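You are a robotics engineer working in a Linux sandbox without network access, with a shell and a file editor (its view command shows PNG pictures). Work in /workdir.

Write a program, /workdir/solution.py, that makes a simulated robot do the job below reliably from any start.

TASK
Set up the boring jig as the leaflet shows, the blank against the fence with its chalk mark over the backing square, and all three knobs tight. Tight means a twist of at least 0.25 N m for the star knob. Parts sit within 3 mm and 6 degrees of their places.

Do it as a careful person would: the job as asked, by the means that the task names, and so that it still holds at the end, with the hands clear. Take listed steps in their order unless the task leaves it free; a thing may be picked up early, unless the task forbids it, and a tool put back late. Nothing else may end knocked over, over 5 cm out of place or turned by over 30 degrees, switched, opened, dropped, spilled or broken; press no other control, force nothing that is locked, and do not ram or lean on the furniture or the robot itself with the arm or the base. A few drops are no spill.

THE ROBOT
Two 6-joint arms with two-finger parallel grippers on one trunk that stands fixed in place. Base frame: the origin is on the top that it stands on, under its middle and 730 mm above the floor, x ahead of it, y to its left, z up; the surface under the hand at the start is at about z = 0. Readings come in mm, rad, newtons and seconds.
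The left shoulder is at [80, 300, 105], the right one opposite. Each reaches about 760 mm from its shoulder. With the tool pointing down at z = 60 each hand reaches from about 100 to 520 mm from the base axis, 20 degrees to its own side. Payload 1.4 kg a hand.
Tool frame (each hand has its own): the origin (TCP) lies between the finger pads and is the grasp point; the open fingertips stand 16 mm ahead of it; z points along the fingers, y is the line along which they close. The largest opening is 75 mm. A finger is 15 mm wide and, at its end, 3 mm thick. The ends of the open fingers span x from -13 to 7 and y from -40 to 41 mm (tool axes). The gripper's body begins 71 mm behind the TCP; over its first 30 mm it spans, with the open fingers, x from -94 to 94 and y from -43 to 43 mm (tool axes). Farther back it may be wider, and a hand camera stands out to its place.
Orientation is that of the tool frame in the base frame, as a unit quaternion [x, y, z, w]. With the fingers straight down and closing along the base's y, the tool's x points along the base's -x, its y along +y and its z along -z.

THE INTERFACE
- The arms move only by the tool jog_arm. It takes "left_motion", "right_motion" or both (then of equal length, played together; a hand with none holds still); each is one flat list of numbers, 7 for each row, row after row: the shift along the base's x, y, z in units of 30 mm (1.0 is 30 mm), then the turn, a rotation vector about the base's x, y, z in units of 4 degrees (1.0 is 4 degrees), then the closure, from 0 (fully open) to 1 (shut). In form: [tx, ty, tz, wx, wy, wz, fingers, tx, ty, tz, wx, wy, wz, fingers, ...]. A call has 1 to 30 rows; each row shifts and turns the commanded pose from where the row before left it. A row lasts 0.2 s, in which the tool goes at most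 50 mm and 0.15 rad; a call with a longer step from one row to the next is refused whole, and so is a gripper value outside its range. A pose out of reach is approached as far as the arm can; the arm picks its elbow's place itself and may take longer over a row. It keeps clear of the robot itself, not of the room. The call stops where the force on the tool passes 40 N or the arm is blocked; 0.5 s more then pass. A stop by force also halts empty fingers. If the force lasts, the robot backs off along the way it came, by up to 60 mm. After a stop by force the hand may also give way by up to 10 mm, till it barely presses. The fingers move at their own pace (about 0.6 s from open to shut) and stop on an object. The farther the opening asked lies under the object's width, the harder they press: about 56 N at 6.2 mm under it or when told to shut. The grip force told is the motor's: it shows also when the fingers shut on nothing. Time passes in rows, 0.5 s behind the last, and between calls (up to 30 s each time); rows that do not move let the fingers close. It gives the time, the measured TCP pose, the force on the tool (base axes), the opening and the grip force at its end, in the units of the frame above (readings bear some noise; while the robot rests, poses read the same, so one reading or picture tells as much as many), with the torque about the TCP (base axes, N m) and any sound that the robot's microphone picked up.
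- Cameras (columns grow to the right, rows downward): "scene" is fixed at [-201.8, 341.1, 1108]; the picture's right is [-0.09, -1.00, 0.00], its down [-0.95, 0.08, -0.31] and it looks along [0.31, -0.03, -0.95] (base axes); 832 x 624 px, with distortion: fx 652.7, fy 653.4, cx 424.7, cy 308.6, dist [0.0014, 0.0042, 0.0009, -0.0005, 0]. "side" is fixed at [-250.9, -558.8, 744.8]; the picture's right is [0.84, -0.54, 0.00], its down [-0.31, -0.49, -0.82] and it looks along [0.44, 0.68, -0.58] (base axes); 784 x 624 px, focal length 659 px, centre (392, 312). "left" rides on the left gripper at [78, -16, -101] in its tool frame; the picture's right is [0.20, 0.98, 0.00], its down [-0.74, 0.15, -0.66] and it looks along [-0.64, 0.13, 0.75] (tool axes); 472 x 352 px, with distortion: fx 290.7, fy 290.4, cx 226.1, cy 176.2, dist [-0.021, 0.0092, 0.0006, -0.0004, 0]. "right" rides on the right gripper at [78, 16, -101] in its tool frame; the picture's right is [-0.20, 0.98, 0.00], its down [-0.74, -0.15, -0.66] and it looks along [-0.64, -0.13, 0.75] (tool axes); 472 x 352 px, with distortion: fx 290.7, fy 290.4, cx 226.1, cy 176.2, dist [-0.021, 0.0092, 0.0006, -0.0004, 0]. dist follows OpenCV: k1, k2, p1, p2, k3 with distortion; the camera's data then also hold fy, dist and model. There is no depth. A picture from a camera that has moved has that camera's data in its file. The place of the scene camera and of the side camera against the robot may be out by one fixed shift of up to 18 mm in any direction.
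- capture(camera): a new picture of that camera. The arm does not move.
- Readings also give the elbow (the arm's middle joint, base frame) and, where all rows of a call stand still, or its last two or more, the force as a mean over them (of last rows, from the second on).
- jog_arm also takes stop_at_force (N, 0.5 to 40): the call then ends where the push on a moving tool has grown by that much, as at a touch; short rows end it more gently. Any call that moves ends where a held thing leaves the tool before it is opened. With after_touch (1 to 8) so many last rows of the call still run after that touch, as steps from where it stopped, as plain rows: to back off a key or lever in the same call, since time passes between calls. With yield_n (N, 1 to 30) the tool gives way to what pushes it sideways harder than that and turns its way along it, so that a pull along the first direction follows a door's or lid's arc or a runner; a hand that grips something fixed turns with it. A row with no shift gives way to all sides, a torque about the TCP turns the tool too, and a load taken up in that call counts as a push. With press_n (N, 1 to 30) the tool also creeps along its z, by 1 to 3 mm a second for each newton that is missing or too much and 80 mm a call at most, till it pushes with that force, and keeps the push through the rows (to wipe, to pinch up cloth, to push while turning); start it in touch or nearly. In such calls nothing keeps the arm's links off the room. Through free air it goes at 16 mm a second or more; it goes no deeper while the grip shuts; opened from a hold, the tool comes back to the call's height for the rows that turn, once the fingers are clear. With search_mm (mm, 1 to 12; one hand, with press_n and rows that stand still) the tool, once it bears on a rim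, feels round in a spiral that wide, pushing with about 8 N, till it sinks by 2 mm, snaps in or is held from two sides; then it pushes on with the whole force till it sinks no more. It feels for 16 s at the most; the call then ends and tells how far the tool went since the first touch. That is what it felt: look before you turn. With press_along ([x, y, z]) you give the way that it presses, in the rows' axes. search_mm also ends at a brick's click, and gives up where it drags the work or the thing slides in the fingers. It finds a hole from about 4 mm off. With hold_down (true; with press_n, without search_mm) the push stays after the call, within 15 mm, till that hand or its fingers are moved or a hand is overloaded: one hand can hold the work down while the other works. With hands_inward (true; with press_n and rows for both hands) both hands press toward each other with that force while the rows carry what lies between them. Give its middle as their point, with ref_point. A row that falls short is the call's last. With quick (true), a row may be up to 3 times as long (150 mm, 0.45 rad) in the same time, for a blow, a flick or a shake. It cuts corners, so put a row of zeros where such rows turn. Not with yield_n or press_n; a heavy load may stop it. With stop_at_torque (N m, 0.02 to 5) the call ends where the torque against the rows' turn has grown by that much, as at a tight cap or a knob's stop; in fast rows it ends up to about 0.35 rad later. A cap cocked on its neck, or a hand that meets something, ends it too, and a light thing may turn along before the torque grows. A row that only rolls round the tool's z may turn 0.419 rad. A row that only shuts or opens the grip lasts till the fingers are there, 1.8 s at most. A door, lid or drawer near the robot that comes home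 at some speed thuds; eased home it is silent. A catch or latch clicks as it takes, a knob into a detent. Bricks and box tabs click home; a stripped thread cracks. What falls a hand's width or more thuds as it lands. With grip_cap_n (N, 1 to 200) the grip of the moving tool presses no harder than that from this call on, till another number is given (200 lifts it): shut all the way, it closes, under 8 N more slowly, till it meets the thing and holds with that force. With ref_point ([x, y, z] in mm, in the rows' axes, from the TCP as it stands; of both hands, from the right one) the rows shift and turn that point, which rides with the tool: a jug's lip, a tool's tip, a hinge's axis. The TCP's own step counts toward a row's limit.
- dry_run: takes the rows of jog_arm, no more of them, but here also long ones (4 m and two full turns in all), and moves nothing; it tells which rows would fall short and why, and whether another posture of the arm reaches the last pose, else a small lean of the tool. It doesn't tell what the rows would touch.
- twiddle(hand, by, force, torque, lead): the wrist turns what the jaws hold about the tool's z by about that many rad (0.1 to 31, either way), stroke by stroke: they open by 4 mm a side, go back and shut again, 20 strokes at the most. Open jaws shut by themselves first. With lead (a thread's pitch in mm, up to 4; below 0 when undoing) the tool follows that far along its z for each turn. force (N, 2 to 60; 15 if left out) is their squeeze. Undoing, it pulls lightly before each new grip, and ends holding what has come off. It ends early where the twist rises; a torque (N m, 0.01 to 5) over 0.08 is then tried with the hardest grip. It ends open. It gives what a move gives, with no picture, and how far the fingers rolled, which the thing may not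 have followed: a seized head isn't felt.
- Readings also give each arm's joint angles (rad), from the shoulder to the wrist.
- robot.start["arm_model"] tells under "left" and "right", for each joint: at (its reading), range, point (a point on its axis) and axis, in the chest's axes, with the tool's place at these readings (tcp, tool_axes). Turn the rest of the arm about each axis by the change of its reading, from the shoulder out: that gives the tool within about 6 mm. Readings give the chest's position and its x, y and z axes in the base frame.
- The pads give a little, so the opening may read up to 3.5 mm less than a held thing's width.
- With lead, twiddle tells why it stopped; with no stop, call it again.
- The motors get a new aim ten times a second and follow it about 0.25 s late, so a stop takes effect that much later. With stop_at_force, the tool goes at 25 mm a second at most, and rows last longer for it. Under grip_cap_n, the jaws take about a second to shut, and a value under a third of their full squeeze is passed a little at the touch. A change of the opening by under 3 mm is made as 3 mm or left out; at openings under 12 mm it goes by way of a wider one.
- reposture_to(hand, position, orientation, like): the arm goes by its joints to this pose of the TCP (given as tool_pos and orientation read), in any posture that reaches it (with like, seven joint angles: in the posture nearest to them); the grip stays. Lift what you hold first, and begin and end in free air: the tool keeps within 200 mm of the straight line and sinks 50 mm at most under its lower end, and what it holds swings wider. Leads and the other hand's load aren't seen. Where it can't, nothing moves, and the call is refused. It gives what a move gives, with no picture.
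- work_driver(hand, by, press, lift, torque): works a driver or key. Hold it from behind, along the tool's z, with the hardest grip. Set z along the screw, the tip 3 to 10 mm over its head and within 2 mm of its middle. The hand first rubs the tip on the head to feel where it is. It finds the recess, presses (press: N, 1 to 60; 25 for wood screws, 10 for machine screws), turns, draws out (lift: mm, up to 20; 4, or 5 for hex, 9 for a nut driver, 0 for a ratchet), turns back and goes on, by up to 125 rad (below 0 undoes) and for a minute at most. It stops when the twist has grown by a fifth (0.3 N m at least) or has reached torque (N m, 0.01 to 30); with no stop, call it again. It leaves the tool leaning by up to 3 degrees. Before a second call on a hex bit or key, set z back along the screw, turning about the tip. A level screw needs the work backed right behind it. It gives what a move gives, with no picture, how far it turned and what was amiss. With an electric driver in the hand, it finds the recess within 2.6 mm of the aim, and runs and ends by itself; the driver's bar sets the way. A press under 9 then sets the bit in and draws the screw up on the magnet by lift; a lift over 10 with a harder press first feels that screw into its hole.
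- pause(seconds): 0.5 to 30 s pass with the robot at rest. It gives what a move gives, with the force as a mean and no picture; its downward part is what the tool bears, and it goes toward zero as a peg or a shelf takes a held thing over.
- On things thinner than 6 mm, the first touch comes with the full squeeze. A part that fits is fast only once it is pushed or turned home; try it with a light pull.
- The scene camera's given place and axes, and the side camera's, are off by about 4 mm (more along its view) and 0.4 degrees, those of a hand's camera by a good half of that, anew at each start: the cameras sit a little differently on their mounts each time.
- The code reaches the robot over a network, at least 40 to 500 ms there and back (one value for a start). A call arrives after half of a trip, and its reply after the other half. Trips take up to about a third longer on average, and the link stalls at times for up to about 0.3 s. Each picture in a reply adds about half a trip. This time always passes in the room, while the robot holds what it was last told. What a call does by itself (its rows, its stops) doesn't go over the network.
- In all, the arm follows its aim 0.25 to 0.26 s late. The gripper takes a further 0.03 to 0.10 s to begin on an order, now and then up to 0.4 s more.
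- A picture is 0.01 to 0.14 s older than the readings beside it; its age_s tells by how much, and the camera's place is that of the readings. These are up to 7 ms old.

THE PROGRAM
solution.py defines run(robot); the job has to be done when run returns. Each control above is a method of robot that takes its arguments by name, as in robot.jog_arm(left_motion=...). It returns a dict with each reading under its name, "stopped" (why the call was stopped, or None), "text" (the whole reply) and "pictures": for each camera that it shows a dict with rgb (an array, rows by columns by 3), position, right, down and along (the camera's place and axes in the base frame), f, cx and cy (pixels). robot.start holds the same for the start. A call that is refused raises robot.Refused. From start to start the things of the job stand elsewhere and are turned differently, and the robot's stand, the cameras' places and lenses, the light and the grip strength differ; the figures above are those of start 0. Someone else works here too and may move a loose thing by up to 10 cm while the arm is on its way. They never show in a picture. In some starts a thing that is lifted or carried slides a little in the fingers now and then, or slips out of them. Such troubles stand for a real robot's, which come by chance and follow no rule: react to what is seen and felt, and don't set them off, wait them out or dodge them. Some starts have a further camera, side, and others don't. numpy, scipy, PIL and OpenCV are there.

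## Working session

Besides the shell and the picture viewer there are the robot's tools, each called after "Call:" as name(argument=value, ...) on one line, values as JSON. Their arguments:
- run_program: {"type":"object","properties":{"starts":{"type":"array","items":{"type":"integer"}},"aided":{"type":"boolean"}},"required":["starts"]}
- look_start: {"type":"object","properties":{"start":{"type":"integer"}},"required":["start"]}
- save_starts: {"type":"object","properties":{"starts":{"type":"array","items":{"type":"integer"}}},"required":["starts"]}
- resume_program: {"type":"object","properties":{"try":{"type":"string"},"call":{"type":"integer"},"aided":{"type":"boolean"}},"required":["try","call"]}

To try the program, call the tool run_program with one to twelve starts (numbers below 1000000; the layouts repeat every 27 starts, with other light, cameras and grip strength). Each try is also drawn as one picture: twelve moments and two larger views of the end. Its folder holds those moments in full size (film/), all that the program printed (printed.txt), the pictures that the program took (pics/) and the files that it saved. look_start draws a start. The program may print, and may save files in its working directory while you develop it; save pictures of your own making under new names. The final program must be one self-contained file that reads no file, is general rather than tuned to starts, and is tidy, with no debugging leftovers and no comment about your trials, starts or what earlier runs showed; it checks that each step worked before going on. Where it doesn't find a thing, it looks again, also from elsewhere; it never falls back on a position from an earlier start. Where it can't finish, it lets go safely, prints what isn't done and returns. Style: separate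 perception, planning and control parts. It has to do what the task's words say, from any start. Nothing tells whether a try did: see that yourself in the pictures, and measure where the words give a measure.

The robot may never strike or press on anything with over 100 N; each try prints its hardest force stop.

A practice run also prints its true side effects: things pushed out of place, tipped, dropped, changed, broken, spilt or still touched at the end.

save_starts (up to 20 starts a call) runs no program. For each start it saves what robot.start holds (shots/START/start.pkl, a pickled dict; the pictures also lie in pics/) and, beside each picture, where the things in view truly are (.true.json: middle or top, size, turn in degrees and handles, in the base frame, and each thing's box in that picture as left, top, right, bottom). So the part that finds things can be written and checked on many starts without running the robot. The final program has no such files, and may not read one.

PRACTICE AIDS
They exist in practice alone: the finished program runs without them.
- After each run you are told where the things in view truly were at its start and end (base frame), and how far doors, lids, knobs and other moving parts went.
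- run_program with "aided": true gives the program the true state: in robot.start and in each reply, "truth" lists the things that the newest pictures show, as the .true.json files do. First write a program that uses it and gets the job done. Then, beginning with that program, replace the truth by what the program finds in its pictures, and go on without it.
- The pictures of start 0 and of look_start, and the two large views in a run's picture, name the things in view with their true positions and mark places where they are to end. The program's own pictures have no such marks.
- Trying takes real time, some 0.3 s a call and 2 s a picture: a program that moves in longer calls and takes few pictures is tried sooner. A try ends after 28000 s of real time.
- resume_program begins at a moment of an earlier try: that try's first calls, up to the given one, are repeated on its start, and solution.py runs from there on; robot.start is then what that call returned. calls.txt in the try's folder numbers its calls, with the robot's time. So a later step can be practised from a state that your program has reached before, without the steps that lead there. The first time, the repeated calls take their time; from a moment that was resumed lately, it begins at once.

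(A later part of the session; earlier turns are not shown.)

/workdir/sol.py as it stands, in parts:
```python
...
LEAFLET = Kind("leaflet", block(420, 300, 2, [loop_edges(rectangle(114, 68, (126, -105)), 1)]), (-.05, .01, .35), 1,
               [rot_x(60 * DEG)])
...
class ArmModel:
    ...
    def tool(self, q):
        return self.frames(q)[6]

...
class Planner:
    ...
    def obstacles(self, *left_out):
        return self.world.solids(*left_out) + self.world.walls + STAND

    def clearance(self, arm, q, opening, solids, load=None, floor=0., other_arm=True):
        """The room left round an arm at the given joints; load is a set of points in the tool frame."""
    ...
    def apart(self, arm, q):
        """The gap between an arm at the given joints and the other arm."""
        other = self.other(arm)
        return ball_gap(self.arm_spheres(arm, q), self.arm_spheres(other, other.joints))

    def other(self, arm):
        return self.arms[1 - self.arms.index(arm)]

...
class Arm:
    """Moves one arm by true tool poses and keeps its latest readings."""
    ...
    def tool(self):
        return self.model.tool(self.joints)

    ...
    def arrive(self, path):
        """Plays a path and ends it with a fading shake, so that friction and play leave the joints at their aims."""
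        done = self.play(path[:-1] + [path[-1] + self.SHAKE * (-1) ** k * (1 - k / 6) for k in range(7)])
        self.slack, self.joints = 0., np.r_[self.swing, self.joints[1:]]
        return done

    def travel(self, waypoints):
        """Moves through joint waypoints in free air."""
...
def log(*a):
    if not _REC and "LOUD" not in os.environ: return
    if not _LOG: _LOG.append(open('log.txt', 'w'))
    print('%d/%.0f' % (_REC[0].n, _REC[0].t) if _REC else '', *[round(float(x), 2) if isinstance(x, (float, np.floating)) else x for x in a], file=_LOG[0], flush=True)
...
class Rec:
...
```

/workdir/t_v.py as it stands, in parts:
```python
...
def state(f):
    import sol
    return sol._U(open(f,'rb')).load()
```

```bash
cd /workdir && cat src/7_eyes.py
```

```text
# ======================================================================================
# Perception: keeping the world up to date
# ======================================================================================

STOCK = {BOARD: 1, FENCE: 1, BLANK: 1, HOLDER: 1, BAR: 1, SQUARE: 1, HEEL: 1, KNOB: 3, PIN: 2, WASHER: 2}
FACING_ROBOT = (-110 * DEG, -70 * DEG)


def yaw_of(T):
    return np.arctan2(T[1, 0], T[0, 0])


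def levelled(T, z):
    return pose(rot_z(yaw_of(T)), (*T[:2, 3], z))


def resting(kind, leeway=30):
    """The prior of a thing at rest; a small thing's size in a picture tells its height too poorly to count."""
    return belief((.15, .15, leeway), (leeway, leeway, 0.15 if kind is WASHER else 1.5 if kind.shape.radius > 45 else 0.6))


def detect(view, kind, centre, radius, count, others=(), floor=0., rest=0, yaws=None, prior=None):
    """Sightings of a kind in one of its rests within a radius of a place, the best first."""
    found = []
    rest, prior = kind.rests[rest], resting(kind) if prior is None else prior
    for score, T in best_matches(view, kind, resting_poses(kind, rest, centre, floor, yaws), radius, count, others):
        if score > 0.25:
            near = (yaw_of(T) - 0.12, yaw_of(T) + 0.12) if kind.shape.radius > 40 and kind is not BLANK else yaws
            poses = resting_poses(kind, rest, T[:3, 3], floor, near)
            starts = [best_matches(view, kind, poses, 4 * search_cell(kind) + 6, 1, others, by_colour)[0][1]
                      for by_colour in (1., 0.15)]  # a shadow can pass for a part of the thing by its colour
            starts = starts if np.abs(starts[0] - starts[1]).max() > 1e-6 else starts[:1]
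            found.append(max((confirm(view, kind, T, prior, others) for T in starts), key=lambda seen: seen.merit))
    return sorted(found, key=lambda sighting: -sighting.merit)


class Eyes:
    """Takes pictures and keeps the world in step with them."""

    def __init__(self, robot, arms, world):
        self.robot, self.arms, self.world = robot, arms, world
        self.fixed_cameras = [name for name in ("scene", "side") if name in robot.start["pictures"]]
        self.corrections = {}
        self.bench_colours = {}
        self.glimpses = []  # sightings that were too weak to count

    def picture(self, camera):
        return self.robot.capture(camera=camera)["pictures"][camera]

    def balance(self, camera, view):
        big = [solid for thing in self.world.things if thing.kind.shape.radius > 45 for solid in thing.solids()[:1]]
        colour = bench_colour(view, big + self.world.walls)
        if colour is not None:
            self.bench_colours[camera] = colour
        view.bench_colour = self.bench_colours.get(camera, log_colour(view.tone).mean((0, 1)))

    def hide_arm(self, view, arm):
        frames, margin = arm.model.frames(arm.joints), 4 if arm.model.calibrated else 12
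        view.hide_balls(arm_balls(frames, arm.sign), margin)
        view.hide_solids([solid.moved(frames[6]) for solid in finger_solids(arm.opening) + [PALM]], margin + 4)

    def fixed_view(self, camera, picture=None):
        picture = picture or self.picture(camera)
        view = View(picture, self.corrections.get(camera, np.eye(4)) @ camera_pose(picture))
        for arm in self.arms:
            self.hide_arm(view, arm)
        view.hide_solids(STAND, 8)
        self.balance(camera, view)
        return view

    def shot(self, arm):
        picture = self.picture(arm.side)
        return Shot(picture, arm.joints, arm.opening, inverse(arm.read_pose) @ camera_pose(picture))

    def hand_view(self, arm, shot=None):
        shot = shot or self.shot(arm)
        tool = arm.model.tool(shot.joints)
        view = View(shot.picture, tool @ arm.model.mount)
        view.hide_solids([solid.moved(tool) for solid in finger_solids(shot.opening) + [PALM]], 0.7)
        view.hide_solids(STAND, 0)
        self.balance(arm.side, view)
        return view

    def register(self, camera, view, seen):
        """Corrects a fixed camera's pose so that the base seen in it falls on the known base."""
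        correction = self.world.base.T @ inverse(seen)
        self.corrections[camera] = correction @ self.corrections.get(camera, np.eye(4))
        view.T = correction @ view.T

    def base_in(self, view, near=None, radius=45):
        """The base as a fixed camera sees it, or None."""
        centre, radius = ((280, 150), (180, 600)) if near is None else (near[:3, 3], radius)
        found = detect(view, BASE, centre, radius, 5 if np.max(radius) > 50 else 1, self.world.fitted(), BASE_FEET,
                       yaws=FACING_ROBOT, prior=belief((.05, .05, 30), (30, 30, 10)))
        return found[0].T if found and found[0].merit > 0.6 and found[0].support > 0.45 else None

    def find_leaflet(self, views):
        base, others = self.world.base.T, self.world.base.solids()[:1]
        found = [sighting for view in views
                 for sighting in detect(view, LEAFLET, base[:3, 3] + (310, 0, 0), (80, 170), 4, others, LEAFLET_FOOT,
                                        1, FACING_ROBOT, belief((.05, .05, 30), (30, 30, 1)))]
        best = max(found, key=lambda sighting: sighting.support * min(1, 0.5 + sighting.share), default=None)
        if best:
            log('leaflet', best.support, best.share, show(best.T))  #DEV
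            self.world.things = [thing for thing in self.world.things if thing.kind is not LEAFLET]
            self.world.things.append(Thing(LEAFLET, best.T))

    def note(self, kind, sighting):
        """Enters a sighting as a new loose thing, or as news of one that was known there."""
        same = self.world.known_at(kind, sighting.T)
        if any(thing.seat is not None or thing.merit > sighting.merit for thing in same):
            return
        thing = same[0] if same else Thing(kind, sighting.T)
        thing.T, thing.merit = sighting.T, sighting.merit
        self.world.things += [] if same else [thing]
        for spare in sorted(self.world.loose(kind), key=lambda thing: -thing.merit)[self.wanted(kind):]:
            self.world.forget(spare)
        self.world.forget_within(thing)

    def wanted(self, kind):
        return STOCK[kind] - sum(thing.kind is kind and thing.seat is not None for thing in self.world.things)

    def missing(self):
        return [kind for kind in STOCK if len(self.world.loose(kind)) < self.wanted(kind)]

    def search_on(self, view, kind, floor, at, radius, count, rest=0, prior=None, sought=None):
        """Sightings of a kind on the top at one height; what is known for sure is not taken for it."""
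        world = self.world
        ground = BASE if floor > COLLAR_TOP else BOARD if floor > 0 else None
        sure = [thing for thing in world.things if thing is not sought and (
            thing.seat is not None or (thing.kind not in (ground, HOLDER) and thing.merit > 0.8
                                       and thing.kind.shape.radius > kind.shape.radius))]
        others = [solid for thing in sure for solid in thing.solids() if thing.seat is None or solid.high[2] > floor + 2.5]
        if ground is BASE:
            view = view.without(world.jig())
        return [sighting for sighting in detect(view, kind, at, radius, count, others, floor, rest, prior=prior)
                if kind is BOARD or -3 < floor - world.floors(sighting.T[:3, 3], 5)[0] < 12
                or floor == 0 and len(world.floors(sighting.T[:3, 3], -5)) == 1]

    def scan(self, view, kinds, centre=None, radius=(310, 480), thorough=False):
        """Looks all over a picture for things of some kinds; if thorough, in every rest and on every top."""
        world = self.world
        centre = world.base.T[:3, 3] + (0, 30, 0) if centre is None else centre
        for kind in kinds:
            boards = [board.T[:3, 3] for board in world.loose(BOARD)]
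            places = [(0., centre, radius)] if thorough or kind is not WASHER else []
            places += [(COLLAR_TOP, at, 85) for at in boards if kind is WASHER]
            places += [(BOARD_TOP, at, 85) for at in boards if kind is KNOB or (thorough and kind.shape.radius < 70)]
            places += [(BASE_HEIGHT, world.base.T[:3, 3], (90, 150))] if thorough and kind not in (BOARD, HOLDER) else []
            for rest, place in itertools.product(range(len(kind.rests) if thorough else 1), places):
                for sighting in self.search_on(view, kind, *place, STOCK[kind] + 2, rest):
                    if sighting.merit > (0.6 if thorough else 0.45):
                        self.note(kind, sighting)
                    elif thorough and sighting.merit > 0.25:
                        self.glimpses.append(sighting)

    def hints(self, count=4):
        """The places of the best glimpses that no known thing accounts for."""
        places = [thing.T[:3, 3] for thing in self.world.things if thing.kind.shape.radius < 45]
        known = len(places)
        for glimpse in sorted(self.glimpses, key=lambda glimpse: -glimpse.merit):
            if all(np.linalg.norm(glimpse.T[:3, 3] - place) > 25 for place in places):
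                places.append(glimpse.T[:3, 3])
        return places[known:known + count]

    def blockers(self, thing):
        """The solids that may hide a thing's edges; the base hides what is sunk into it."""
        solids = [solid for other in self.world.things if other is not thing and other.kind is not BASE
                  and (other.kind is not WASHER or thing.kind is not FENCE) for solid in other.solids()]
        if thing.seat is not None and thing.kind in (SQUARE, PIN, HEEL):
            solids.append(self.world.base.solids()[0].moved(pose(at=-UP * 0.5)))
        return solids

    def jig_support(self, view, fit, hidden_by):
        """How well a picture bears out a fit of the base; small details count as much as its long edges."""
        world, move = self.world, fit.T @ inverse(self.world.base.T)
        parts = [(fit, 80)]
        for thing in world.jig():
            others = [solid.moved(move) for solid in self.blockers(thing)] + hidden_by
            shape, play = (BASE_DETAILS, 0.1) if thing is world.base else (thing.kind.shape, 0.3)
            if thing.kind not in (KNOB, WASHER):
                parts.append((fit_shape([view], shape, move @ thing.T, belief((.02,) * 3, (play,) * 3), others, (2, 2)),
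                              120 if thing is world.base else 30))
        weights = [min(part.count, most) for part, most in parts]
        return np.dot([part.support for part, _ in parts], weights) / max(sum(weights), 120)

    def track_base(self, view, hidden_by=()):
        """Fits the base in a hand camera's picture; it stays where it was unless a place nearby is clearly better."""
        world, hidden_by = self.world, list(hidden_by)
        level = levelled(world.base.T, BASE_HEIGHT)

        def fitted_from(start):
            others = [solid.moved(start @ inverse(level)) for solid in world.fitted()]
            others += world.solids(*world.jig()) + hidden_by
            fit = fit_shape([view], BASE.shape, start, belief((.4, .4, 2), (4, 4, 1.2)), others, (7, 5, 3, 2, 2),
                            levelled(start, BASE_HEIGHT))
            return self.jig_support(view, fit, hidden_by), fit

        support, fit = fitted_from(level)
        log('  base', support, fit.support, fit.count, np.r_[(fit.T - world.base.T)[:3, 3], np.degrees(turn_of(fit.T[:3, :3] @ rot_z(np.pi / 2)))])  #DEV
        for spread in (6, 13, 3):
            if spread == 3 or support < 0.55:
                starts = [shifted(levelled(fit.T, BASE_HEIGHT), (*shift, 0)) for shift in circle(spread, sides=8)]
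                other = max(map(fitted_from, starts), key=lambda option: option[0])
                if other[0] > support + 0.05:
                    support, fit = other
                    log('  or base', support, fit.support, fit.count, np.r_[(fit.T - world.base.T)[:3, 3], np.degrees(turn_of(fit.T[:3, :3] @ rot_z(np.pi / 2)))])  #DEV
        self.last = support  #DEV
        found = support > (0.33 if distance(fit.T, world.base.T) < 2.5 else 0.46)
        if found:
            world.set_base(fit.T)
        return found

    def first_base_fit(self, view, rough):
        """Fits the base in the picture of a hand whose pose is still in doubt."""
        base, others = self.world.base.T, self.world.fitted()
        prior = belief((4, 4, 10), (40, 40, 20))
        doubts = [(0, 0, 0)]
        if rough:
            doubts = itertools.product((0, -4 * DEG, 4 * DEG), (0, -4 * DEG, 4 * DEG), (0, -14, 14))
        fits, camera = [], view.T
        for roll, pitch, height in doubts:
            view.T = nudged(camera, np.array([roll, pitch, 0, 0, 0, height]))
            poses = resting_poses(BASE, BASE.rests[0], base[:3, 3], BASE_FEET, (yaw_of(base) - 0.1, yaw_of(base) + 0.1))
            T = best_matches(view, BASE, poses, 60 if rough else 24)[0][1]
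            moved = [solid.moved(T @ inverse(base)) for solid in others]
            fit = fit_shape([view], BASE.shape, T, prior, moved, (12, 9, 6, 4, 3, 2, 2))
            fits.append((view.T, fit))
            if fit.support > 0.62 and fit.count > 200:
                break
        return max(fits, key=lambda pair: pair[1].support * min(1, pair[1].count / 200))

    def calibrate(self, arm, shots):
        """Fits an arm's model to its pictures of the base; tells whether enough of them showed it."""
        world = self.world
        first = not any(other.model.calibrated for other in self.arms)
        start = levelled(world.base.T, BASE_HEIGHT)
        freedom = np.array([15, 15, 0.5 * DEG]) if first else np.array([0.5, 0.5, 0.1 * DEG])
        arm.model.mount = camera_mount(shots)
        sightings = {}
        for i in list(range(len(shots))) * 2:
            if i not in sightings:
                used, fit = self.first_base_fit(self.hand_view(arm, shots[i]), rough=len(sightings) < 3)
                log('  calibration view', i, fit.support, fit.count, show(fit.T))  #DEV
                if fit.support > 0.5 and fit.count > 100:
                    sightings[i] = (shots[i].joints, used, fit)
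                    base, misses = arm.model.calibrate(list(sightings.values()), start, freedom)
                    if len(sightings) > 2 and misses.max() > 6:
                        del sightings[list(sightings)[misses.argmax()]]
                        base, _ = arm.model.calibrate(list(sightings.values()), start, freedom)
                    world.set_base(base)
        keep('calibration_' + arm.side, [(q, used, fit.T, fit.information) for q, used, fit in sightings.values()], arm.model.mount, world.base.T)  #DEV
        correction = world.base.T @ inverse(start)
        for thing in world.things:
            if thing is not world.base and thing.seat is None:
                thing.T = correction @ thing.T
        self.corrections = {camera: correction @ T for camera, T in self.corrections.items()}
        arm.model.calibrated = len(sightings) >= 4
        return arm.model.calibrated

    def examine(self, view, thing, radius):
        """The best sighting of a loose thing near where it is thought to be, in any of its rests, or None."""
        kind, at = thing.kind, thing.T[:3, 3]
        floors = self.world.floors(at, radius)
        if kind is WASHER and BOARD_TOP in floors:
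            floors = [COLLAR_TOP] + floors
        prior = belief((12, 12, 30), (30, 30, 2)) if kind is KNOB else resting(kind)
        alike = [thing.T, thing.T @ pose(rot_z(np.pi))] if kind is BLANK else [thing.T]
        fitted = self.world.fitted()
        found = [confirm(view, kind, T, prior, fitted) for T in alike]
        for rest in range(len(kind.rests)):
            for floor in floors:
                found += [seen for seen in self.search_on(view, kind, floor, at, radius, 1 + (radius > 40), rest, prior, thing)
                          if set(self.world.known_at(kind, seen.T)) <= {thing}]
            found.sort(key=lambda seen: -seen.merit - 0.1 * (abs(seen.T[2, 3] - at[2]) < 4))
            if found[0].merit > 0.85 and found[0].support > 0.6:
                break
        log('  examine', kind.name, np.array([(s.merit, s.support, s.contrast) for s in found[:2]]).ravel(), np.r_[difference(nearest_alike(kind, found[0].T, thing.T), thing.T)[3:], np.degrees(difference(nearest_alike(kind, found[0].T, thing.T), thing.T)[:3])] if found else '')  #DEV
        if kind in (FENCE, BLANK, BAR):
            found = [confirm(view, kind, slid_lengthwise(view, kind, found[0].T, thing.T, fitted), prior, fitted)]
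            log('  slid', found[0].merit, found[0].support, found[0].contrast, found[0].share, (found[0].T - thing.T)[:3, 3])  #DEV
        for seen in found:
            if seen.merit > 0.4 and seen.support > (0.3 if seen.contrast > 0.5 else 0.42):
                return seen
            if distance(seen.T, thing.T) < 8 and seen.support > 0.47 and seen.contrast > 0.1:  # as wood on wood is
                return seen
        return None

    def study(self, view, thing):
        """Updates a loose thing and its neighbours from a close view; tells whether the thing showed."""
        sighting = self.examine(view, thing, 18) or self.examine(view, thing, 110)
        snap(view, 'study', [(thing.kind.shape, sighting.T if sighting else thing.T)])  #DEV
        if sighting is None:
            return False
        thing.T = tidied(thing.kind, sighting.T)
        for other in self.world.things:
            if (other is not thing and other.seat is None and other.kind in STOCK
                    and min(solid.gap(apply(thing.T, thing.kind.points)).min() for solid in other.solids()) < 45):
                sighting = self.examine(view, other, 14)
                if sighting and sighting.support > 0.56:
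                    stayed = in_place(nearest_alike(other.kind, sighting.T, other.T), other.T, 15, 15)
                    other.T = tidied(other.kind, sighting.T) if sighting.share > (0.3 if stayed else 0.75) else other.T
        return True

    def in_hand(self, view, arm):
        """Fits the held thing: close to where it was in the fingers, unless the picture shows that it has slid."""
        tool, shape = arm.tool, arm.load.kind.shape
        expected, axes = tool @ arm.held, tool[:3, :3]
        view = view.without(self.world.jig(), [solid.moved(expected) for solid in shape.solids])
        fit = fit_shape([view], shape, expected, belief((.3, .5, .3), (.5, .3, .4), axes), reaches=(4, 3, 2, 2))
        log('  in hand', fit.support, fit.count, axes.T @ difference(fit.T, expected)[3:], np.degrees(axes.T @ difference(fit.T, expected)[:3]))  #DEV
        if fit.support > 0.58 and distance(fit.T, expected) < 1:
            return fit

        def worth(option):
            return option.support * min(1, option.count / max(fit.count, 1))

        def unlikeliness(option):
            return 0.3 * np.linalg.norm(difference(option.T, expected)[:3]) + 0.004 * distance(option.T, expected)

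        outs = [out for out in (0, -3, 3, 7, 11, 15, 19) if arm.load_points[:, 2].min() + out < 17]
        starts = [tool @ nudged(arm.held, np.array([0, tilt * DEG, 0, aside, 0, out]))
                  for aside, out, tilt in itertools.product((0, -4, 4, -9, 9), outs, (0, -7, 7, -16, 16))
                  if abs(aside) < 0.4 * shape.radius]
        slid = max((fit_shape([view], shape, start, belief((.4, 5, .4), (2, .3, 2), axes), reaches=(6, 4, 2.5, 2, 2))
                    for start in starts), key=lambda option: worth(option) - unlikeliness(option), default=fit)
        log('  or slid', slid.support, slid.count, axes.T @ difference(slid.T, expected)[3:], np.degrees(axes.T @ difference(slid.T, expected)[:3]))  #DEV
        return slid if worth(slid) > fit.support + 0.12 + 0.004 * distance(slid.T, expected) else fit

    def seen_at(self, view, part):
        """A fit of a part at or near its seat, with no support if it is not there; None if the view cannot tell."""
        kind, others = part.kind, self.blockers(part)
        seated = fit_shape([view], kind.shape, part.T, belief((.3, .3, 2), (1, 1, .4)), others)
        if seated.count < 30:
            return None
        starts = [shifted(part.T, shift) for shift in ((0, 0, 0), (0, 0, 6), *raised(circle(5, sides=6), 2))]
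        free = max((fit_shape([view], kind.shape, T, belief((4, 4, 10), (5, 5, 3)), others) for T in starts),
                   key=lambda fit: fit.support * min(1, fit.count / seated.count))
        free.T = nearest_alike(kind, free.T, part.T)
        log('  seen', kind.name, seated.support, seated.count, difference(seated.T, part.T)[3:], 'free', free.support, difference(free.T, part.T)[3:], np.degrees(difference(free.T, part.T)[:3]))  #DEV
        if free.support > max(seated.support + 0.22, 0.55) and free.T[2, 3] > part.T[2, 3] - 2:
            return free
        return Fit(nearest_alike(kind, seated.T, part.T), seated.support if seated.support > 0.3 else 0.)
```

```bash
cd /workdir && cat t_p4.py; cat t_v.py; cat t_p1.py; ls runs/025_start178 | grep state; cat fn.sh; cat src/2_robot.py
```

```text
from t_v import *
np.set_printoptions(precision=3)
rows=[]
for f in glob.glob('runs/02[345]_*/state_*.pkl'):
    try: d=state(f)
    except Exception: continue
    h=d['hands']; a=d['plan'].arm if 'plan' in d else None
    if a: rows.append((h.planner.apart(a,a.joints),f[5:-4],a.side[0],(a.aim-a.read_pose)[:3,3].round(1),h.planner.other(a).tool[:3,3].round(),a.load.kind.name))
for r in sorted(rows,key=lambda r:r[0])[:25]: print('%.0f'%r[0],*r[1:])
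from sol import *
import pickle, glob
def loadv(f):
    T, focal, centre, lens, bc, png, hid, Ts = pickle.load(open(f,'rb'))
    v = View(dict(rgb=cv2.imdecode(png,1), f=focal[0], fy=focal[1], cx=centre[0], cy=centre[1], dist=lens), T)
    v.hidden = cv2.imdecode(hid,0); v.bench_colour = bc
    return v, Ts
def state(f):
    import sol
    return sol._U(open(f,'rb')).load()
from t_v import *
import sys
d=state(sys.argv[1]); h=d['hands']; pl=h.planner; arm=h.arms[0]; w=h.world; pin=w.loose(PIN)[0]; pin.T=pose(at=(float(sys.argv[2]),float(sys.argv[3]),18))
def parts(q,opening):
    frames=arm.model.frames(q); sp=arm_balls(frames,arm.sign); up=len(LINK_BALLS[arm.sign][1])
    hand=np.vstack([np.c_[finger_points(opening),np.zeros(len(finger_points(1)))],np.c_[PALM_POINTS,np.full(len(PALM_POINTS),5)]]); hand[:,:3]=apply(frames[6],hand[:,:3])
    body=np.vstack([hand,sp[up:]+(0,0,0,4)])
    g=lambda S: min((s.gap(body[:,:3])-body[:,3]).min() for s in S)
    ends=np.vstack([hand[::7],sp[-len(LINK_BALLS[arm.sign][6]):]])
    return min(g(w.solids(pin)),(body[:,2]-body[:,3]).min()+3),g(STAND),ball_gap(ends,sp[:up])
for tip in (2,10):
  print('tip',tip)
  for pitch in (-24,-30,-35,-40,-43,-48):
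    row=[]
    for yaw in range(0,91,10):
        g=make_grasps({yaw:20},(tip,),pitches=(pitch,))[0]; st=pl.stance(arm,pin.T@g.T,26)
        row.append('%3d/%3d/%3d'%tuple(np.min([parts(q,29) for q in st[:2]],0)) if st else '     -     ')
    print(pitch,' '.join(row))
state_0024.pkl
state_0036.pkl
state_0062.pkl
state_0073.pkl
state_0090.pkl
state_0100.pkl
state_0114.pkl
state_0125.pkl
state_0150.pkl
state_0187.pkl
state_0216.pkl
f () 
{ 
    awk -F/ -v a=$2 -v b=$3 '$1+0>=a && $1+0<=b' runs/$1/log.txt | grep -v 'travel\|settle' | cut -c1-${4:-150}
}
# ======================================================================================
# Models: the robot
# ======================================================================================

SIDES = {"left": 1, "right": -1}
JOINT_LOW = np.array([-2.583, -1.535, 0.035, -1.535, 0.035, -2.059])
JOINT_HIGH = np.array([3.019, 2.059, 3.054, 1.535, 3.106, 2.059])
UPPER_ARM, FOREARM, WRIST, FLANGE = 264, np.array([-60, 0, 245]), 74, np.array([44, 0, 166.3])
FULL_OPENING = 75.0
TOOL_DOWN = np.diag([-1., 1., -1.])


def shoulder(sign):
    return np.array([60., 300. * sign, 105.])


def link_frames(q, sign):
    """The frames of an arm's six links and, last, of its tool."""
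    steps = (pose(rot_z(-sign * q[0]), shoulder(sign)), pose(rot_y(q[1]), (20, 0, 0)),
             pose(rot_y(q[2]), (0, 0, UPPER_ARM)), pose(rot_y(q[3]), FOREARM),
             pose(rot_x(-sign * (q[4] - np.pi / 2)), (0, 0, WRIST)), pose(rot_z(-sign * q[5])),
             pose(at=FLANGE))
    return list(itertools.accumulate(steps, np.matmul))


def position_slopes(q, sign):
    """How the tool's position changes with each joint angle, as a 3 x 6 matrix."""
    at = link_frames(q, sign)[6][:3, 3]
    return np.array([(link_frames(q + 1e-5 * step, sign)[6][:3, 3] - at) / 1e-5 for step in np.eye(6)]).T


def solve_joints(T, sign):
    """The joint angles that put the tool at T with the elbow up, or None."""
    R = T[:3, :3]
    wrist = T[:3, 3] - R @ FLANGE - shoulder(sign)
    swing = np.arctan2(wrist[1], wrist[0])
    local = rot_z(-swing) @ R
    pitch = np.arctan2(local[0, 2], local[2, 2]) % (2 * np.pi)
    lean = -np.arcsin(np.clip(local[1, 2], -1, 1))
    rest = rot_x(-lean) @ rot_y(-pitch) @ local
    out = np.hypot(wrist[0], wrist[1]) - 20 - WRIST * np.sin(pitch)
    height = wrist[2] - WRIST * np.cos(pitch)
    forearm = np.hypot(FOREARM[0], FOREARM[2])
    cosine = (out ** 2 + height ** 2 - UPPER_ARM ** 2 - forearm ** 2) / (2 * UPPER_ARM * forearm)
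    if abs(cosine) >= 1:
        return None
    bend = np.arccos(cosine)
    lift = np.arctan2(out, height) - np.arctan2(forearm * np.sin(bend), UPPER_ARM + forearm * cosine)
    elbow = bend + np.arctan2(-FOREARM[0], FOREARM[2])
    roll = np.arctan2(rest[1, 0], rest[0, 0])
    return np.array([-sign * swing, lift, elbow, pitch - lift - elbow, np.pi / 2 - sign * lean, -sign * roll])


def joint_room(q):
    """How far the joints are from their nearest limit."""
    return -1. if q is None else min((q - JOINT_LOW).min(), (JOINT_HIGH - q).min())


FINGER_SECTIONS = [[(x, y, z) for x in (7, back) for y in (0, thickness)]
                   for z, back, thickness in ((16.4, -5.6, 2.7), (-11.2, -28.5, 7.5), (-50.7, -63, 24), (-72, -85, 24))]
FINGER_PIECES = {
    side: [Solid(np.array(a + b) * (1, side, 1)) for a, b in zip(FINGER_SECTIONS, FINGER_SECTIONS[1:])]
    for side in (1, -1)}
FINGER_POINTS = np.vstack([piece.surface(step) for piece, step in zip(FINGER_PIECES[1], (4, 7, 12))])
PALM = Solid.box((-94, 9), (-62, 62), (-101, -66))
PALM_POINTS = PALM.surface(20)


def finger_solids(opening):
    return [piece.moved(pose(at=(0, side * opening / 2, 0))) for side in (1, -1) for piece in FINGER_PIECES[side]]


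def finger_points(opening):
    points = FINGER_POINTS + (0, opening / 2, 0)
    return np.vstack([points, points * (1, -1, 1)])


def balls(a, b, radius):
    count = int(np.linalg.norm(np.subtract(b, a)) / (0.7 * radius)) + 2
    return np.c_[np.linspace(a, b, count), np.full(count, radius)]


def link_balls(sign):
    """Balls (x, y, z, radius) that cover the links and the hand's camera, by the index of their frame."""
    camera = (88, -16 * sign, -120)
    return {1: balls((0, 0, 60), (0, 0, UPPER_ARM), 42),
            2: np.vstack([balls((0, 0, 0), (-60, 0, 50), 55), balls((-60, 0, 70), FOREARM, 42)]),
            3: balls((0, 0, 40), (-55, 0, 70), 48),
            6: np.vstack([balls((-44, 0, -166), (-44, 0, -115), 40), balls(camera, camera, 26),
                          balls(camera, (-20, 0, -130), 14)])}


LINK_BALLS = {sign: link_balls(sign) for sign in SIDES.values()}


def arm_balls(frames, sign):
    """The balls of an arm whose links lie at the given frames."""
    return np.vstack([np.c_[apply(frames[i], b[:, :3]), b[:, 3]] for i, b in LINK_BALLS[sign].items()])


MAST = [Solid.prism(circle(53, sides=12), 0, 60), Solid.prism(circle(42, sides=12), 60, 115),
        Solid(np.vstack([raised(circle(26, (-5, 0), 8), 115), raised(circle(26, (-162, 0), 8), 556)])),
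        Solid.prism(circle(26, (-162, 0), 8), 556, 700), Solid.box((-165, -85), (-68, 68), (640, 735))]
STAND = MAST + [solid for sign in SIDES.values() for solid in (
    Solid.prism(circle(45, shoulder(sign)[:2], 12), 0, 150), Solid.prism(rectangle(76, 204, shoulder(sign)[:2]), 0, 8))]
# About here the robot's own guard stops a hand that nears the foot of an arm.
GUARDED = [solid for sign in SIDES.values() for solid in (
    Solid.prism(circle(55, shoulder(sign)[:2], 12), 0, 150), Solid.prism(rectangle(76, 224, shoulder(sign)[:2]), 0, 60))]
```

```bash
cd /workdir && sed -i "s#runs/02\[345\]_#runs/02[45]_#" t_p4.py && python3 t_p4.py; . fn.sh; awk -F/ '$1+0>=112 && $1+0<=150' runs/025_start178/log.txt | cut -c1-170
```

```text
45 024_start153/state_0516 r [0.9 1.6 4.9] [207. 462. 211.] blank
49 025_start177/state_0490 r [2.5 0.1 4.4] [196. 479. 212.] clamp bar
55 024_start155/state_0416 r [0.1 1.4 4.1] [246. 406. 212.] blank
65 024_start149/state_0466 r [-0.3  2.2  3.7] [273. 336. 212.] blank
91 025_start166/state_0392 r [ 0.2 -0.1  0.7] [200. 459. 210.] heel block
107 025_start184/state_0546 r [0.2 0.8 2.9] [199. 463. 208.] clamp bar
108 024_start148/state_0187 l [ 0.3 -0.5  4.2] [ 201. -468.  214.] washer
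110 025_start171/state_0166 l [0.7 1.3 0.1] [ 201. -469.  211.] washer
110 024_start145/state_0540 r [-1.2  1.5 -3.3] [274. 336. 210.] blank
113 024_start148/state_0498 r [-1.5 -0.1  0.2] [272. 341. 213.] blank
115 025_start171/state_0474 r [ 0.5  0.8 -0.4] [275. 339. 214.] blank
115 025_start170/state_0134 l [-0.3 -0.8  2.1] [ 195. -477.  218.] washer
118 024_start153/state_0087 r [1.4 1.9 4.3] [276. 570.  82.] backing square
118 024_start153/state_0144 r [1.1 1.3 2. ] [276. 570.  82.] backing square
119 024_start153/state_0111 r [-0.2  2.1  0.8] [276. 570.  82.] backing square
120 025_start167/state_0378 l [ 2.  -0.6  3.6] [ 200. -473.  212.] star knob
120 025_start171/state_0408 l [-0.5 -2.3 -2.4] [ 201. -469.  211.] stop pin
120 024_start149/state_0117 l [-0.   0.5  0.8] [ 198. -470.  211.] washer
125 024_start145/state_0195 l [-0.3  0.4 -0.5] [ 186. -477.  219.] washer
128 025_start170/state_0343 r [0.3 0.5 0.5] [275. 339. 212.] stop pin
130 025_start184/state_0503 r [1.  0.9 4.6] [199. 462. 208.] blank
130 024_start145/state_0633 l [1.2 0.8 0.1] [ 191. -480.  216.] star knob
142 025_start167/state_0273 l [-0.   0.5  2.1] [ 200. -473.  212.] washer
145 024_start145/state_0078 r [ 0.8 -1.   1.6] [273. 335. 210.] backing square
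146 024_start145/state_0112 r [ 1.2 -1.4  1.8] [273. 335. 210.] backing square
114/266   base 0.57 0.56 254 [ 0.03 -0.02 -0.31  0.13 -0.03 -0.03]
114/266   seen washer 0.48 72 [-0.26  0.3  -0.12] free 0.45 [-0.93  1.26  1.6 ] [ 1.77 -0.14  0.  ]
114/266 STEP right washer
115/271     travel 14 [ 1.1  -1.73  0.64]
116/271   examine washer [1.02 0.69 0.57 1.02 0.69 0.57] [-0.26 -0.32  0.01  0.01 -0.02  0.  ]
116/271   examine knob board [0.66 0.51 0.5  0.25 0.19 0.5 ] [ 1.09 -0.59 -1.37  0.01 -0.01 -0.19]
116/271  plan left 0 2.56 39 True 7.0 [115.   53.4  34.5]
117/278     travel 16 [ 1.47 -1.81  0.36]
118/278   examine washer [0.71 0.66 0.42 0.71 0.66 0.41] [ 0.96  0.82 -0.01 -0.04  0.09 -0.  ]
118/278   examine knob board [0.51 0.51 0.38 0.27 0.28 0.37] [ 0.76 -0.59 -0.07  0.01  0.    0.06]
120/282     settle [-0.21 -1.16 -0.76] [ 0.4   0.32 -0.41  0.11  0.09  0.46]
121/284     settle [-0.05  0.45 -0.52] [ 0.53  0.42 -0.43  0.13  0.13  0.61]
122/286     creep [-0.84  0.15  0.36] [ 1.5 -0.2  0.3]
123/287     gripped 22.8 24 56.5
125/294     travel 16 [ 1.39 -1.05  1.8 ]
126/294   base 0.57 0.59 458 [-0.31 -0.05 -0.03  0.07  0.06 -0.  ]
126/294   in hand 0.43 51 [-0.36  0.12 -0.15] [-0.09  0.07  0.01]
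126/294   or slid 0.47 51 [-0.72  0.3   0.31] [-0.09 -0.21  0.02]
128/300     gauge [-1.6   1.3   0.02] [ 4.9 -7.5  4.3]
130/302     settle [ 1.81  0.07 -1.36] [ 0.19  0.59 -1.06  0.59  0.21  0.25]
131/304     settle [ 1.57 -1.28  2.02] [ 0.13  0.8  -1.29  0.68  0.25  0.29]
132/304   base 0.6 0.64 439 [ 0.12  0.25 -0.27  0.04 -0.01 -0.  ]
133/307     settle [ 1.48 -0.84  1.95] [ 0.1   0.94 -1.5   0.87  0.22  0.22]
134/310     settle [ 0.96 -2.02  2.12] [ 0.07  0.98 -1.5   0.95  0.23  0.15]
135/312     peck (0, 0, 0) [-0.66  1.87 -0.64] [-1.2 -0.5  3.9]
137/315     settle [1.37 0.09 0.78] [ 0.08  1.1  -1.5   1.1   0.24  0.12]
138/317     settle [-0.32 -2.82  3.04] [ 0.03  1.06 -1.47  1.03  0.21  0.11]
139/319     peck (0, 0, 0) [ 0.21  2.76 -0.32] [-0.6  1.2  2.1]
141/322     settle [ 0.53 -1.5   0.64] [ 0.08  1.12 -1.5   1.13  0.19  0.18]
142/324     settle [ 0.71 -2.45  3.19] [ 0.07  1.21 -1.5   1.21  0.15  0.2 ]
143/326     peck (0.9, 0, 0) [-0.67  2.02 -0.38] [-1.7  3.4  0.8]
145/329     settle [ 2.25 -1.42  3.42] [ 0.11  1.17 -1.5   1.15  0.18  0.22]
146/331     settle [ 0.47 -1.6   1.54] [ 0.05  1.17 -1.5   1.18  0.14  0.16]
147/334     peck (-0.9, 0, 0) [-0.22  1.79 -0.51] [0.  0.1 4.1]
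150/339     travel 1 [ 0.91 -2.44  0.85]
```

```bash
cd /workdir && sed -n '124,150p' runs/025_start178/calls.txt | cut -c1-260; cat x30.py; cat build.py; cat src/0_head.py; ls src dev* 2>/dev/null
```

```text
124 288.6 s jog_arm
125 293.9 s jog_arm
126 294.0 s capture
127 297.1 s jog_arm
128 299.6 s jog_arm
129 300.4 s jog_arm
130 302.5 s jog_arm
131 304.5 s jog_arm
132 304.6 s capture
133 307.4 s jog_arm
134 309.5 s jog_arm
135 311.9 s jog_arm
136 312.8 s jog_arm
137 314.8 s jog_arm
138 316.8 s jog_arm
139 319.1 s jog_arm
140 319.9 s jog_arm
141 321.9 s jog_arm
142 324.0 s jog_arm
143 326.2 s jog_arm
144 327.1 s jog_arm
145 329.2 s jog_arm
146 331.2 s jog_arm
147 333.7 s jog_arm
148 334.5 s jog_arm
149 336.8 s jog_arm
150 338.8 s jog_arm
import re
def experiment(job, d):
    h = job.hands; pl = h.planner; robot = h.robot
    for a in h.arms: a.read(robot.start); a.aim = a.read_pose
    arm = h.arms[0]; pin = job.world.loose(PIN)[0]; rec = []
    def dry(above, low, opening):
        over = np.r_[above[0], 0, 1.6, 1.45, np.pi / 2, above[5]]
        path = np.vstack([np.linspace(arm.aim_joints, over, 5)[1:], np.linspace(over, above, 4)[1:], np.linspace(above, low, 3)[1:]])
        text = robot.dry_run(**arm.rows(path, opening)[0])["text"]
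        rec.append((low, above, opening, text))
        m = re.search(r'\(row (\d).*?short by ([\d.]+)', text)
        return '%s:%2.0f' % (m.group(1), float(m.group(2))) if m else ' ok '
    pin.T = pose(at=(129, 368, 18))
    for tip in (2, 9):
      for pitch in (-24, -35, -43):
        row = []
        for yaw in (0, 15, 30, 45, 60, 75):
            g = make_grasps({yaw: 20}, (tip,), pitches=(pitch,))[0]
            st = pl.stance(arm, pin.T @ g.T, 26)
            row.append('/'.join(dry(st[1], st[0], o) for o in (29, 75)) if st else '    -    ')
        log(tip, pitch, ' | '.join(row))
    keep('dry', rec)
import glob,sys,re,base64,zlib
final='final' in sys.argv
parts=[f for f in sorted(glob.glob('/workdir/src/*.py'))]
text='\n\n'.join(open(f).read().rstrip('\n')+'\n' for f in parts)
dev=text+'\n\n'+open('/workdir/dev_tail.py').read()
open('/workdir/sol.py','w').write(dev)
extra=[a for a in sys.argv[1:] if a.endswith('.py')]
if final: out=''.join(l.replace('#FINAL ','') for l in text.splitlines(True) if not l.rstrip().endswith('#DEV'))
else:
    out=dev+''.join('\n\n'+open(f).read() for f in extra)
    for a in sys.argv[1:]:
        if a.endswith('.pkl'): out+='\nSTATE=%r\n'%base64.b64encode(zlib.compress(open(a,'rb').read()))
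        elif '=' in a: out+='\n'+a+'\n'
compile(out,'solution.py','exec')
if 'offline' not in sys.argv: open('/workdir/solution.py','w').write(out)
print(len(out.splitlines()),'lines')
"""Sets up the boring jig as its leaflet shows.

Lengths are in mm and poses are 4 x 4 matrices in the robot's base frame. The file has five parts:
geometry, models (of the robot and of the things), perception, planning and control.
"""
import contextlib
import copy
import itertools
from dataclasses import dataclass, field, replace

import cv2
import numpy as np
from scipy.optimize import least_squares
from scipy.spatial import ConvexHull
from scipy.spatial.transform import Rotation
dev_tail.py

src:
0_head.py
1_geometry.py
2_robot.py
3_things.py
4_vision.py
5_search.py
6_calibration.py
7_eyes.py
8_planning.py
9_arm.py
A_skills.py
B_job.py
```

```bash
cd /workdir && cat dev_tail.py; cat > t_p5.py <<'E'
from t_v import *
np.set_printoptions(precision=3,suppress=True)
for n in ('0090','0100','0125','0150','0187'):
    d=state('runs/025_start178/state_%s.pkl'%n); h=d['hands']; a=h.arms[0]
    print(n,a.joints,a.posture,np.degrees(a.trim),a.tool[:3,3],h.planner.apart(a,a.joints),h.arms[1].tool[:3,3], (a.aim-a.read_pose)[:3,3])
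    print('   clear',h.planner.clearance(a,a.joints,30,h.planner.obstacles(h.world.base),other_arm=False), [ (t.kind.name,t.T[:3,3].round()) for t in h.world.things if t.kind is LEAFLET])
    print(a.reply['text'][:700])
E
python3 t_p5.py
```

```text
import sys, pickle, io, time, base64, zlib, os
np.set_printoptions(linewidth=200, suppress=True, precision=2)
_LOG = []; _REC = []; SKIP = (); LIMIT = 3600
def log(*a):
    if not _REC and "LOUD" not in os.environ: return
    if not _LOG: _LOG.append(open('log.txt', 'w'))
    print('%d/%.0f' % (_REC[0].n, _REC[0].t) if _REC else '', *[round(float(x), 2) if isinstance(x, (float, np.floating)) else x for x in a], file=_LOG[0], flush=True)
def show(T): return np.r_[T[:3, 3], np.degrees(turn_of(T[:3, :3]))]
def keep(name, *data):
    if _REC: pickle.dump(data, open(name + '.pkl', 'wb'))
def overlay(view, things, zoom=1.5, others=()):
    im = cv2.resize(view.rgb[..., ::-1], None, fx=zoom, fy=zoom, interpolation=cv2.INTER_CUBIC)
    for c in cv2.findContours(view.hidden.astype(np.uint8), cv2.RETR_LIST, cv2.CHAIN_APPROX_SIMPLE)[0]:
        cv2.polylines(im, [(c * zoom).astype(np.int32)], True, (255, 128, 0), 1)
    for k, (shape, T) in enumerate(things):
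        uv = visible_edges(view, shape, T, others)[1]
        for p in uv: cv2.circle(im, tuple(np.round(((p + .5) * zoom - .5) * 16).astype(int).tolist()), 10, ((0, 255, 0), (0, 0, 255))[k % 2], -1, cv2.LINE_AA, 4)
    return im
def snap(view, name, things, others=()):
    if _REC:
        cv2.imwrite('o_%04d_%s.jpg' % (_REC[0].n, name), overlay(view, things, 1.5, others))
        pickle.dump((view.T, view.focal, view.centre, view.lens, view.bench_colour, cv2.imencode('.png', view.rgb)[1], cv2.imencode('.png', view.hidden)[1], [T for _, T in things]), open('v_%04d_%s.pkl' % (_REC[0].n, name), 'wb'))
class Rec:
    def __init__(s, robot, n=0): s._r = robot; s.n = n; s.t = 0; s.start = robot.start; s.Refused = robot.Refused; _REC[:] = [s]
    def __getattr__(s, k):
        f = getattr(s._r, k)
        def g(**a):
            if s.t > LIMIT: raise SystemExit
            r = f(**a); s.n += 1; s.t = r.get('time', s.t); return r
        return g
class _P(pickle.Pickler):
    def persistent_id(s, o):
        if isinstance(o, Rec): return 'robot'
        if isinstance(o, Kind): return 'kind ' + o.name
        if isinstance(o, type) and globals().get(o.__name__) is o and o.__module__ == Kind.__module__: return 'class ' + o.__name__
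class _U(pickle.Unpickler):
    def persistent_load(s, i):
        if i == 'robot': return _REC[0] if _REC else None
        if i[:5] == 'class': return globals()[i[6:]]
        return next(k for k in list(globals().values()) if isinstance(k, Kind) and k.name == i[5:])
_DONE = [0]
def checkpoint(hands, **extra):
    if not _REC: return
    _DONE[0] = extra.setdefault('done', _DONE[0])
    for a in hands.arms: a.reply = {k: v for k, v in a.reply.items() if k != 'pictures'}
    with open('state_%04d.pkl' % _REC[0].n, 'wb') as f: _P(f).dump(dict(hands=hands, n=_REC[0].n, **extra))
def restore(robot, blob):
    Rec(robot); d = _U(io.BytesIO(zlib.decompress(base64.b64decode(blob)))).load(); _REC[0].n = d['n']
    job = Job.__new__(Job); h = job.hands = d['hands']; job.world, job.eyes, job.planner = h.world, h.eyes, h.planner
    job.parts = {}; job.steps = leaflet_steps(); job.done = _DONE[0] = d['done']
    return job, d
_run = run
def run(robot):
    try:
        if 'STATE' in globals():
            job, d = restore(robot, STATE)
            return experiment(job, d) if 'experiment' in globals() else job.work()
        _run(Rec(robot))
    except SystemExit: log('exit')
    except Exception:
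        import traceback; log(traceback.format_exc()); print(traceback.format_exc()[-300:])
0090 [ 0.761  0.296  1.562  1.038  1.386 -0.827] [0.759, 0.297, 0.0, 1.562, 1.037, 1.386, -0.827] [-0.06  -0.208 -0.865  0.092 -0.131 -0.104] [332.581  43.68  100.852] 302.648948528572 [ 198.956 -469.179  210.615] [ 1.246 -2.257  3.029]
   clear 14.607931284308634 [('leaflet', array([592., -78., 138.]))]
time: 222.3
left_tool_pos: [335.8, 40.0, 102.2]
left_orientation: [0.712, 0.685, -0.087, 0.125]
left_contact_force: [-1.4, 0.7, -1.5]
left_mean force: [-1.72, 1.07, -1.83]
left_torque: [0.0, -0.03, 0.02]
left_opening: 74.6
left_grip_force: 0.1
left_joint angles: [0.759, 0.297, 0.0, 1.562, 1.037, 1.386, -0.827]
left_elbow: [130.1, 232.9, 358.0]
right_tool_pos: [200.9, -467.6, 211.0]
right_orientation: [0.422, 0.902, -0.04, 0.085]
right_contact_force: [-0.6, -0.1, -0.5]
right_mean force: [0.33, -0.36, -0.22]
right_torque: [-0.02, 0.0, -0.01]
right_opening: 75.0
right_grip_force: 0.0
right_joint angles: [-0.873, -0.147, 0.0, 1.597, 1.503, 1.571, 0.002]
right_elbow: [48.1, -285.8, 366.1]
left jo
0100 [ 0.58   0.211  1.656  1.246  1.58  -0.775] [0.579, 0.211, 0.0, 1.656, 1.246, 1.581, -0.775] [ 0.138  0.376 -0.579  0.253 -0.032  0.106] [328.229 163.689 108.077] 386.2825141150697 [ 198.956 -469.179  210.615] [ 1.554 -1.193  0.192]
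   clear 23.688677735862825 [('leaflet', array([592., -78., 138.]))]
time: 246.0
left_tool_pos: [330.7, 161.3, 108.1]
left_orientation: [0.627, 0.779, 0.006, 0.014]
left_contact_force: [-0.2, 0.4, -0.4]
left_torque: [-0.02, 0.0, 0.01]
left_opening: 22.3
left_grip_force: 56.9
left_joint angles: [0.579, 0.211, 0.0, 1.656, 1.246, 1.581, -0.775]
left_elbow: [123.0, 259.0, 363.0]
right_tool_pos: [200.9, -467.6, 211.1]
right_orientation: [0.422, 0.902, -0.04, 0.085]
right_contact_force: [0.0, 0.1, 0.9]
right_torque: [-0.02, 0.03, -0.01]
right_opening: 75.0
right_grip_force: 0.1
right_joint angles: [-0.873, -0.148, 0.0, 1.597, 1.503, 1.571, 0.002]
right_elbow: [48.1, -285.8, 366.1]
left joints allow a turn about the tool's z of: [1.222, -2.967]
chest position: [-0.2
0125 [ 1.039  0.703  0.951  1.464  1.577 -1.876] [1.038, 0.703, 0.0, 0.951, 1.464, 1.578, -1.876] [ 0.194  0.592 -1.056  0.586  0.211  0.248] [327.874 -66.642 102.457] 195.99240927271813 [ 198.956 -469.179  210.615] [ 1.393 -1.047  1.802]
   clear 18.631516419189012 [('leaflet', array([592., -78., 138.]))]
time: 293.9
left_tool_pos: [329.5, -73.5, 106.0]
left_orientation: [0.994, 0.113, 0.007, 0.009]
left_contact_force: [0.6, -0.7, -0.7]
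left_torque: [-0.03, -0.01, 0.02]
left_opening: 22.8
left_grip_force: 56.8
left_joint angles: [1.038, 0.703, 0.0, 0.951, 1.464, 1.578, -1.876]
left_elbow: [157.0, 136.3, 306.0]
right_tool_pos: [200.9, -467.6, 211.1]
right_orientation: [0.422, 0.902, -0.04, 0.085]
right_contact_force: [0.4, 0.5, -0.3]
right_torque: [0.02, 0.0, 0.0]
right_opening: 75.0
right_grip_force: 0.0
right_joint angles: [-0.873, -0.148, 0.0, 1.597, 1.503, 1.571, 0.002]
right_elbow: [48.1, -285.8, 366.1]
left joints allow a turn about the tool's z of: [0.175, -0.349]
chest position: [-0.2,
0150 [ 1.029  0.701  0.955  1.469  1.58  -1.883] [1.03, 0.702, 0.0, 0.955, 1.468, 1.58, -1.883] [ 0.069  1.349 -1.5    1.454  0.075  0.057] [331.303 -62.437 102.611] 200.9807663445386 [ 198.956 -469.179  210.615] [ 0.912 -2.441  0.852]
   clear 18.814515892303405 [('leaflet', array([592., -78., 138.]))]
time: 338.8
left_tool_pos: [333.0, -69.2, 106.1]
left_orientation: [0.993, 0.115, 0.008, 0.006]
left_contact_force: [-0.1, -1.0, 0.8]
left_torque: [0.01, 0.0, -0.01]
left_opening: 22.8
left_grip_force: 57.1
left_joint angles: [1.03, 0.702, 0.0, 0.955, 1.468, 1.58, -1.883]
left_elbow: [158.0, 137.0, 306.9]
right_tool_pos: [200.9, -467.6, 211.1]
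right_orientation: [0.422, 0.902, -0.04, 0.085]
right_contact_force: [-1.1, -0.6, -0.6]
right_torque: [0.01, 0.02, -0.03]
right_opening: 75.0
right_grip_force: 0.0
right_joint angles: [-0.873, -0.148, 0.0, 1.597, 1.503, 1.571, 0.002]
right_elbow: [48.1, -285.8, 366.1]
left joints allow a turn about the tool's z of: [0.0, -0.349]
chest position: [-0.2, 
0187 [ 1.028  0.7    0.961  1.467  1.569 -1.89 ] [1.028, 0.7, 0.0, 0.962, 1.468, 1.569, -1.89] [ 0.302  1.5   -1.5    1.5    0.198  0.37 ] [329.707 -62.466 100.892] 200.79992336218646 [ 198.956 -469.179  210.615] [-0.019 -3.809 -0.246]
   clear 16.89448354090048 [('leaflet', array([592., -78., 138.]))]
time: 405.2
left_tool_pos: [331.4, -69.3, 104.3]
left_orientation: [0.994, 0.111, 0.002, 0.006]
left_contact_force: [0.0, -1.6, 1.8]
left_torque: [0.02, -0.02, 0.01]
left_opening: 22.8
left_grip_force: 57.0
left_joint angles: [1.028, 0.7, 0.0, 0.962, 1.468, 1.569, -1.89]
left_elbow: [157.8, 137.1, 307.1]
right_tool_pos: [200.9, -467.6, 211.1]
right_orientation: [0.422, 0.902, -0.04, 0.085]
right_contact_force: [-0.9, 0.2, 0.0]
right_torque: [0.04, -0.01, -0.02]
right_opening: 75.0
right_grip_force: 0.2
right_joint angles: [-0.873, -0.148, 0.0, 1.597, 1.503, 1.571, 0.002]
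right_elbow: [48.1, -285.0, 366.0]
left joints allow a turn about the tool's z of: [0.0, -0.349]
chest position: [-0.2, 0.
```

```bash
cd /workdir && cat > x31.py <<'E'
def run(robot):
    robot = Rec(robot)
    arm = Arm(robot, 'left'); other = Arm(robot, 'right')
    other.travel([np.array([-0.87, -0.15, 1.6, 1.5, np.pi / 2, 0])])
    arm.travel([np.array([0.3, 0.2, 1.3, 1.3, np.pi / 2, 0])])
    for roll in (-1.88, -1.0, 0, 1.0, 1.88):
        q = np.array([1.039, 0.603, 0.951, 1.40, 1.577, roll])
        arm.trim[:] = 0
        arm.travel([q]); arm.trim[:] = 0
        for j4 in (1.44, 1.47, 1.50, 1.53):
            q[3] = j4
            done = arm.arrive([q])
            log(roll, j4, done, np.degrees(q - arm.joints), (arm.aim - arm.read_pose)[:3, 3], arm.reply['stopped'], arm.reply['text'].split('\n')[0][:150])
        q[3] = 1.40; arm.arrive([q]); log('back', np.degrees(q - arm.joints), (arm.aim - arm.read_pose)[:3, 3])
E
python3 build.py x31.py
```

```text
2834 lines
```

Call:
run_program(starts=[181])

```text
start 181: the program ran to its end; ended at 80 s after 32 calls; force stops 0; side effects: none; picture: runs/028_start181/film.png
truly, at the start (base frame, mm): backing square middle [171.0, -148.0, 6.0], turned -161.0 degrees; beech fence middle [467.0, 161.0, 15.0], turned 102.0 degrees; washer middle [333.0, 494.0, 25.0], turned -95.0 degrees; stop pin middle [474.0, 535.0, 18.0], turned -42.0 degrees; washer middle [283.0, 498.0, 25.0], turned -95.0 degrees; stop pin middle [129.0, 368.0, 18.0], turned -112.0 degrees; opener blank middle [342.0, -150.0, 11.0], turned -83.0 degrees; heel block middle [291.0, -12.0, 13.0], turned -98.0 degrees; clamp bar middle [461.0, -62.0, 7.0], turned 63.0 degrees; star knob middle [470.0, 446.0, 12.0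], turned 7.0 degrees; star knob middle [391.0, 407.0, 27.0], turned 19.0 degrees; star knob middle [328.0, 430.0, 27.0], turned -95.0 degrees; cross screwdriver middle [338.0, -275.0, 15.0], turned 0.0 degrees; cast opener middle [258.0, -365.0, 17.0], turned 0.0 degrees; cross screw middle [463.0, -448.0, 24.0], turned -90.0 degrees; stop holder middle [208.0, 435.0, 10.0], turned -90.0 degrees
truly, at the end (base frame, mm): backing square middle [171.0, -148.0, 6.0], turned -161.0 degrees; beech fence middle [467.0, 161.0, 15.0], turned 102.0 degrees; washer middle [333.0, 494.0, 25.0], turned -95.0 degrees; stop pin middle [474.0, 535.0, 18.0], turned -42.0 degrees; washer middle [283.0, 498.0, 25.0], turned -95.0 degrees; stop pin middle [129.0, 368.0, 18.0], turned -112.0 degrees; opener blank middle [342.0, -150.0, 11.0], turned -83.0 degrees; heel block middle [291.0, -12.0, 13.0], turned -98.0 degrees; clamp bar middle [461.0, -62.0, 7.0], turned 63.0 degrees; star knob middle [470.0, 446.0, 12.0], turned 7.0 degrees; star knob middle [391.0, 407.0, 27.0], turned 19.0 degrees; star knob middle [328.0, 430.0, 27.0], turned -95.0 degrees; cross screwdriver middle [338.0, -275.0, 15.0], turned 0.0 degrees; cast opener middle [258.0, -365.0, 17.0], turned 0.0 degrees; oak backboard middle [318.0, -600.0, 41.0], turned -90.0 degrees; cross screw middle [463.0, -492.0, 24.0], turned -90.0 degrees
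```

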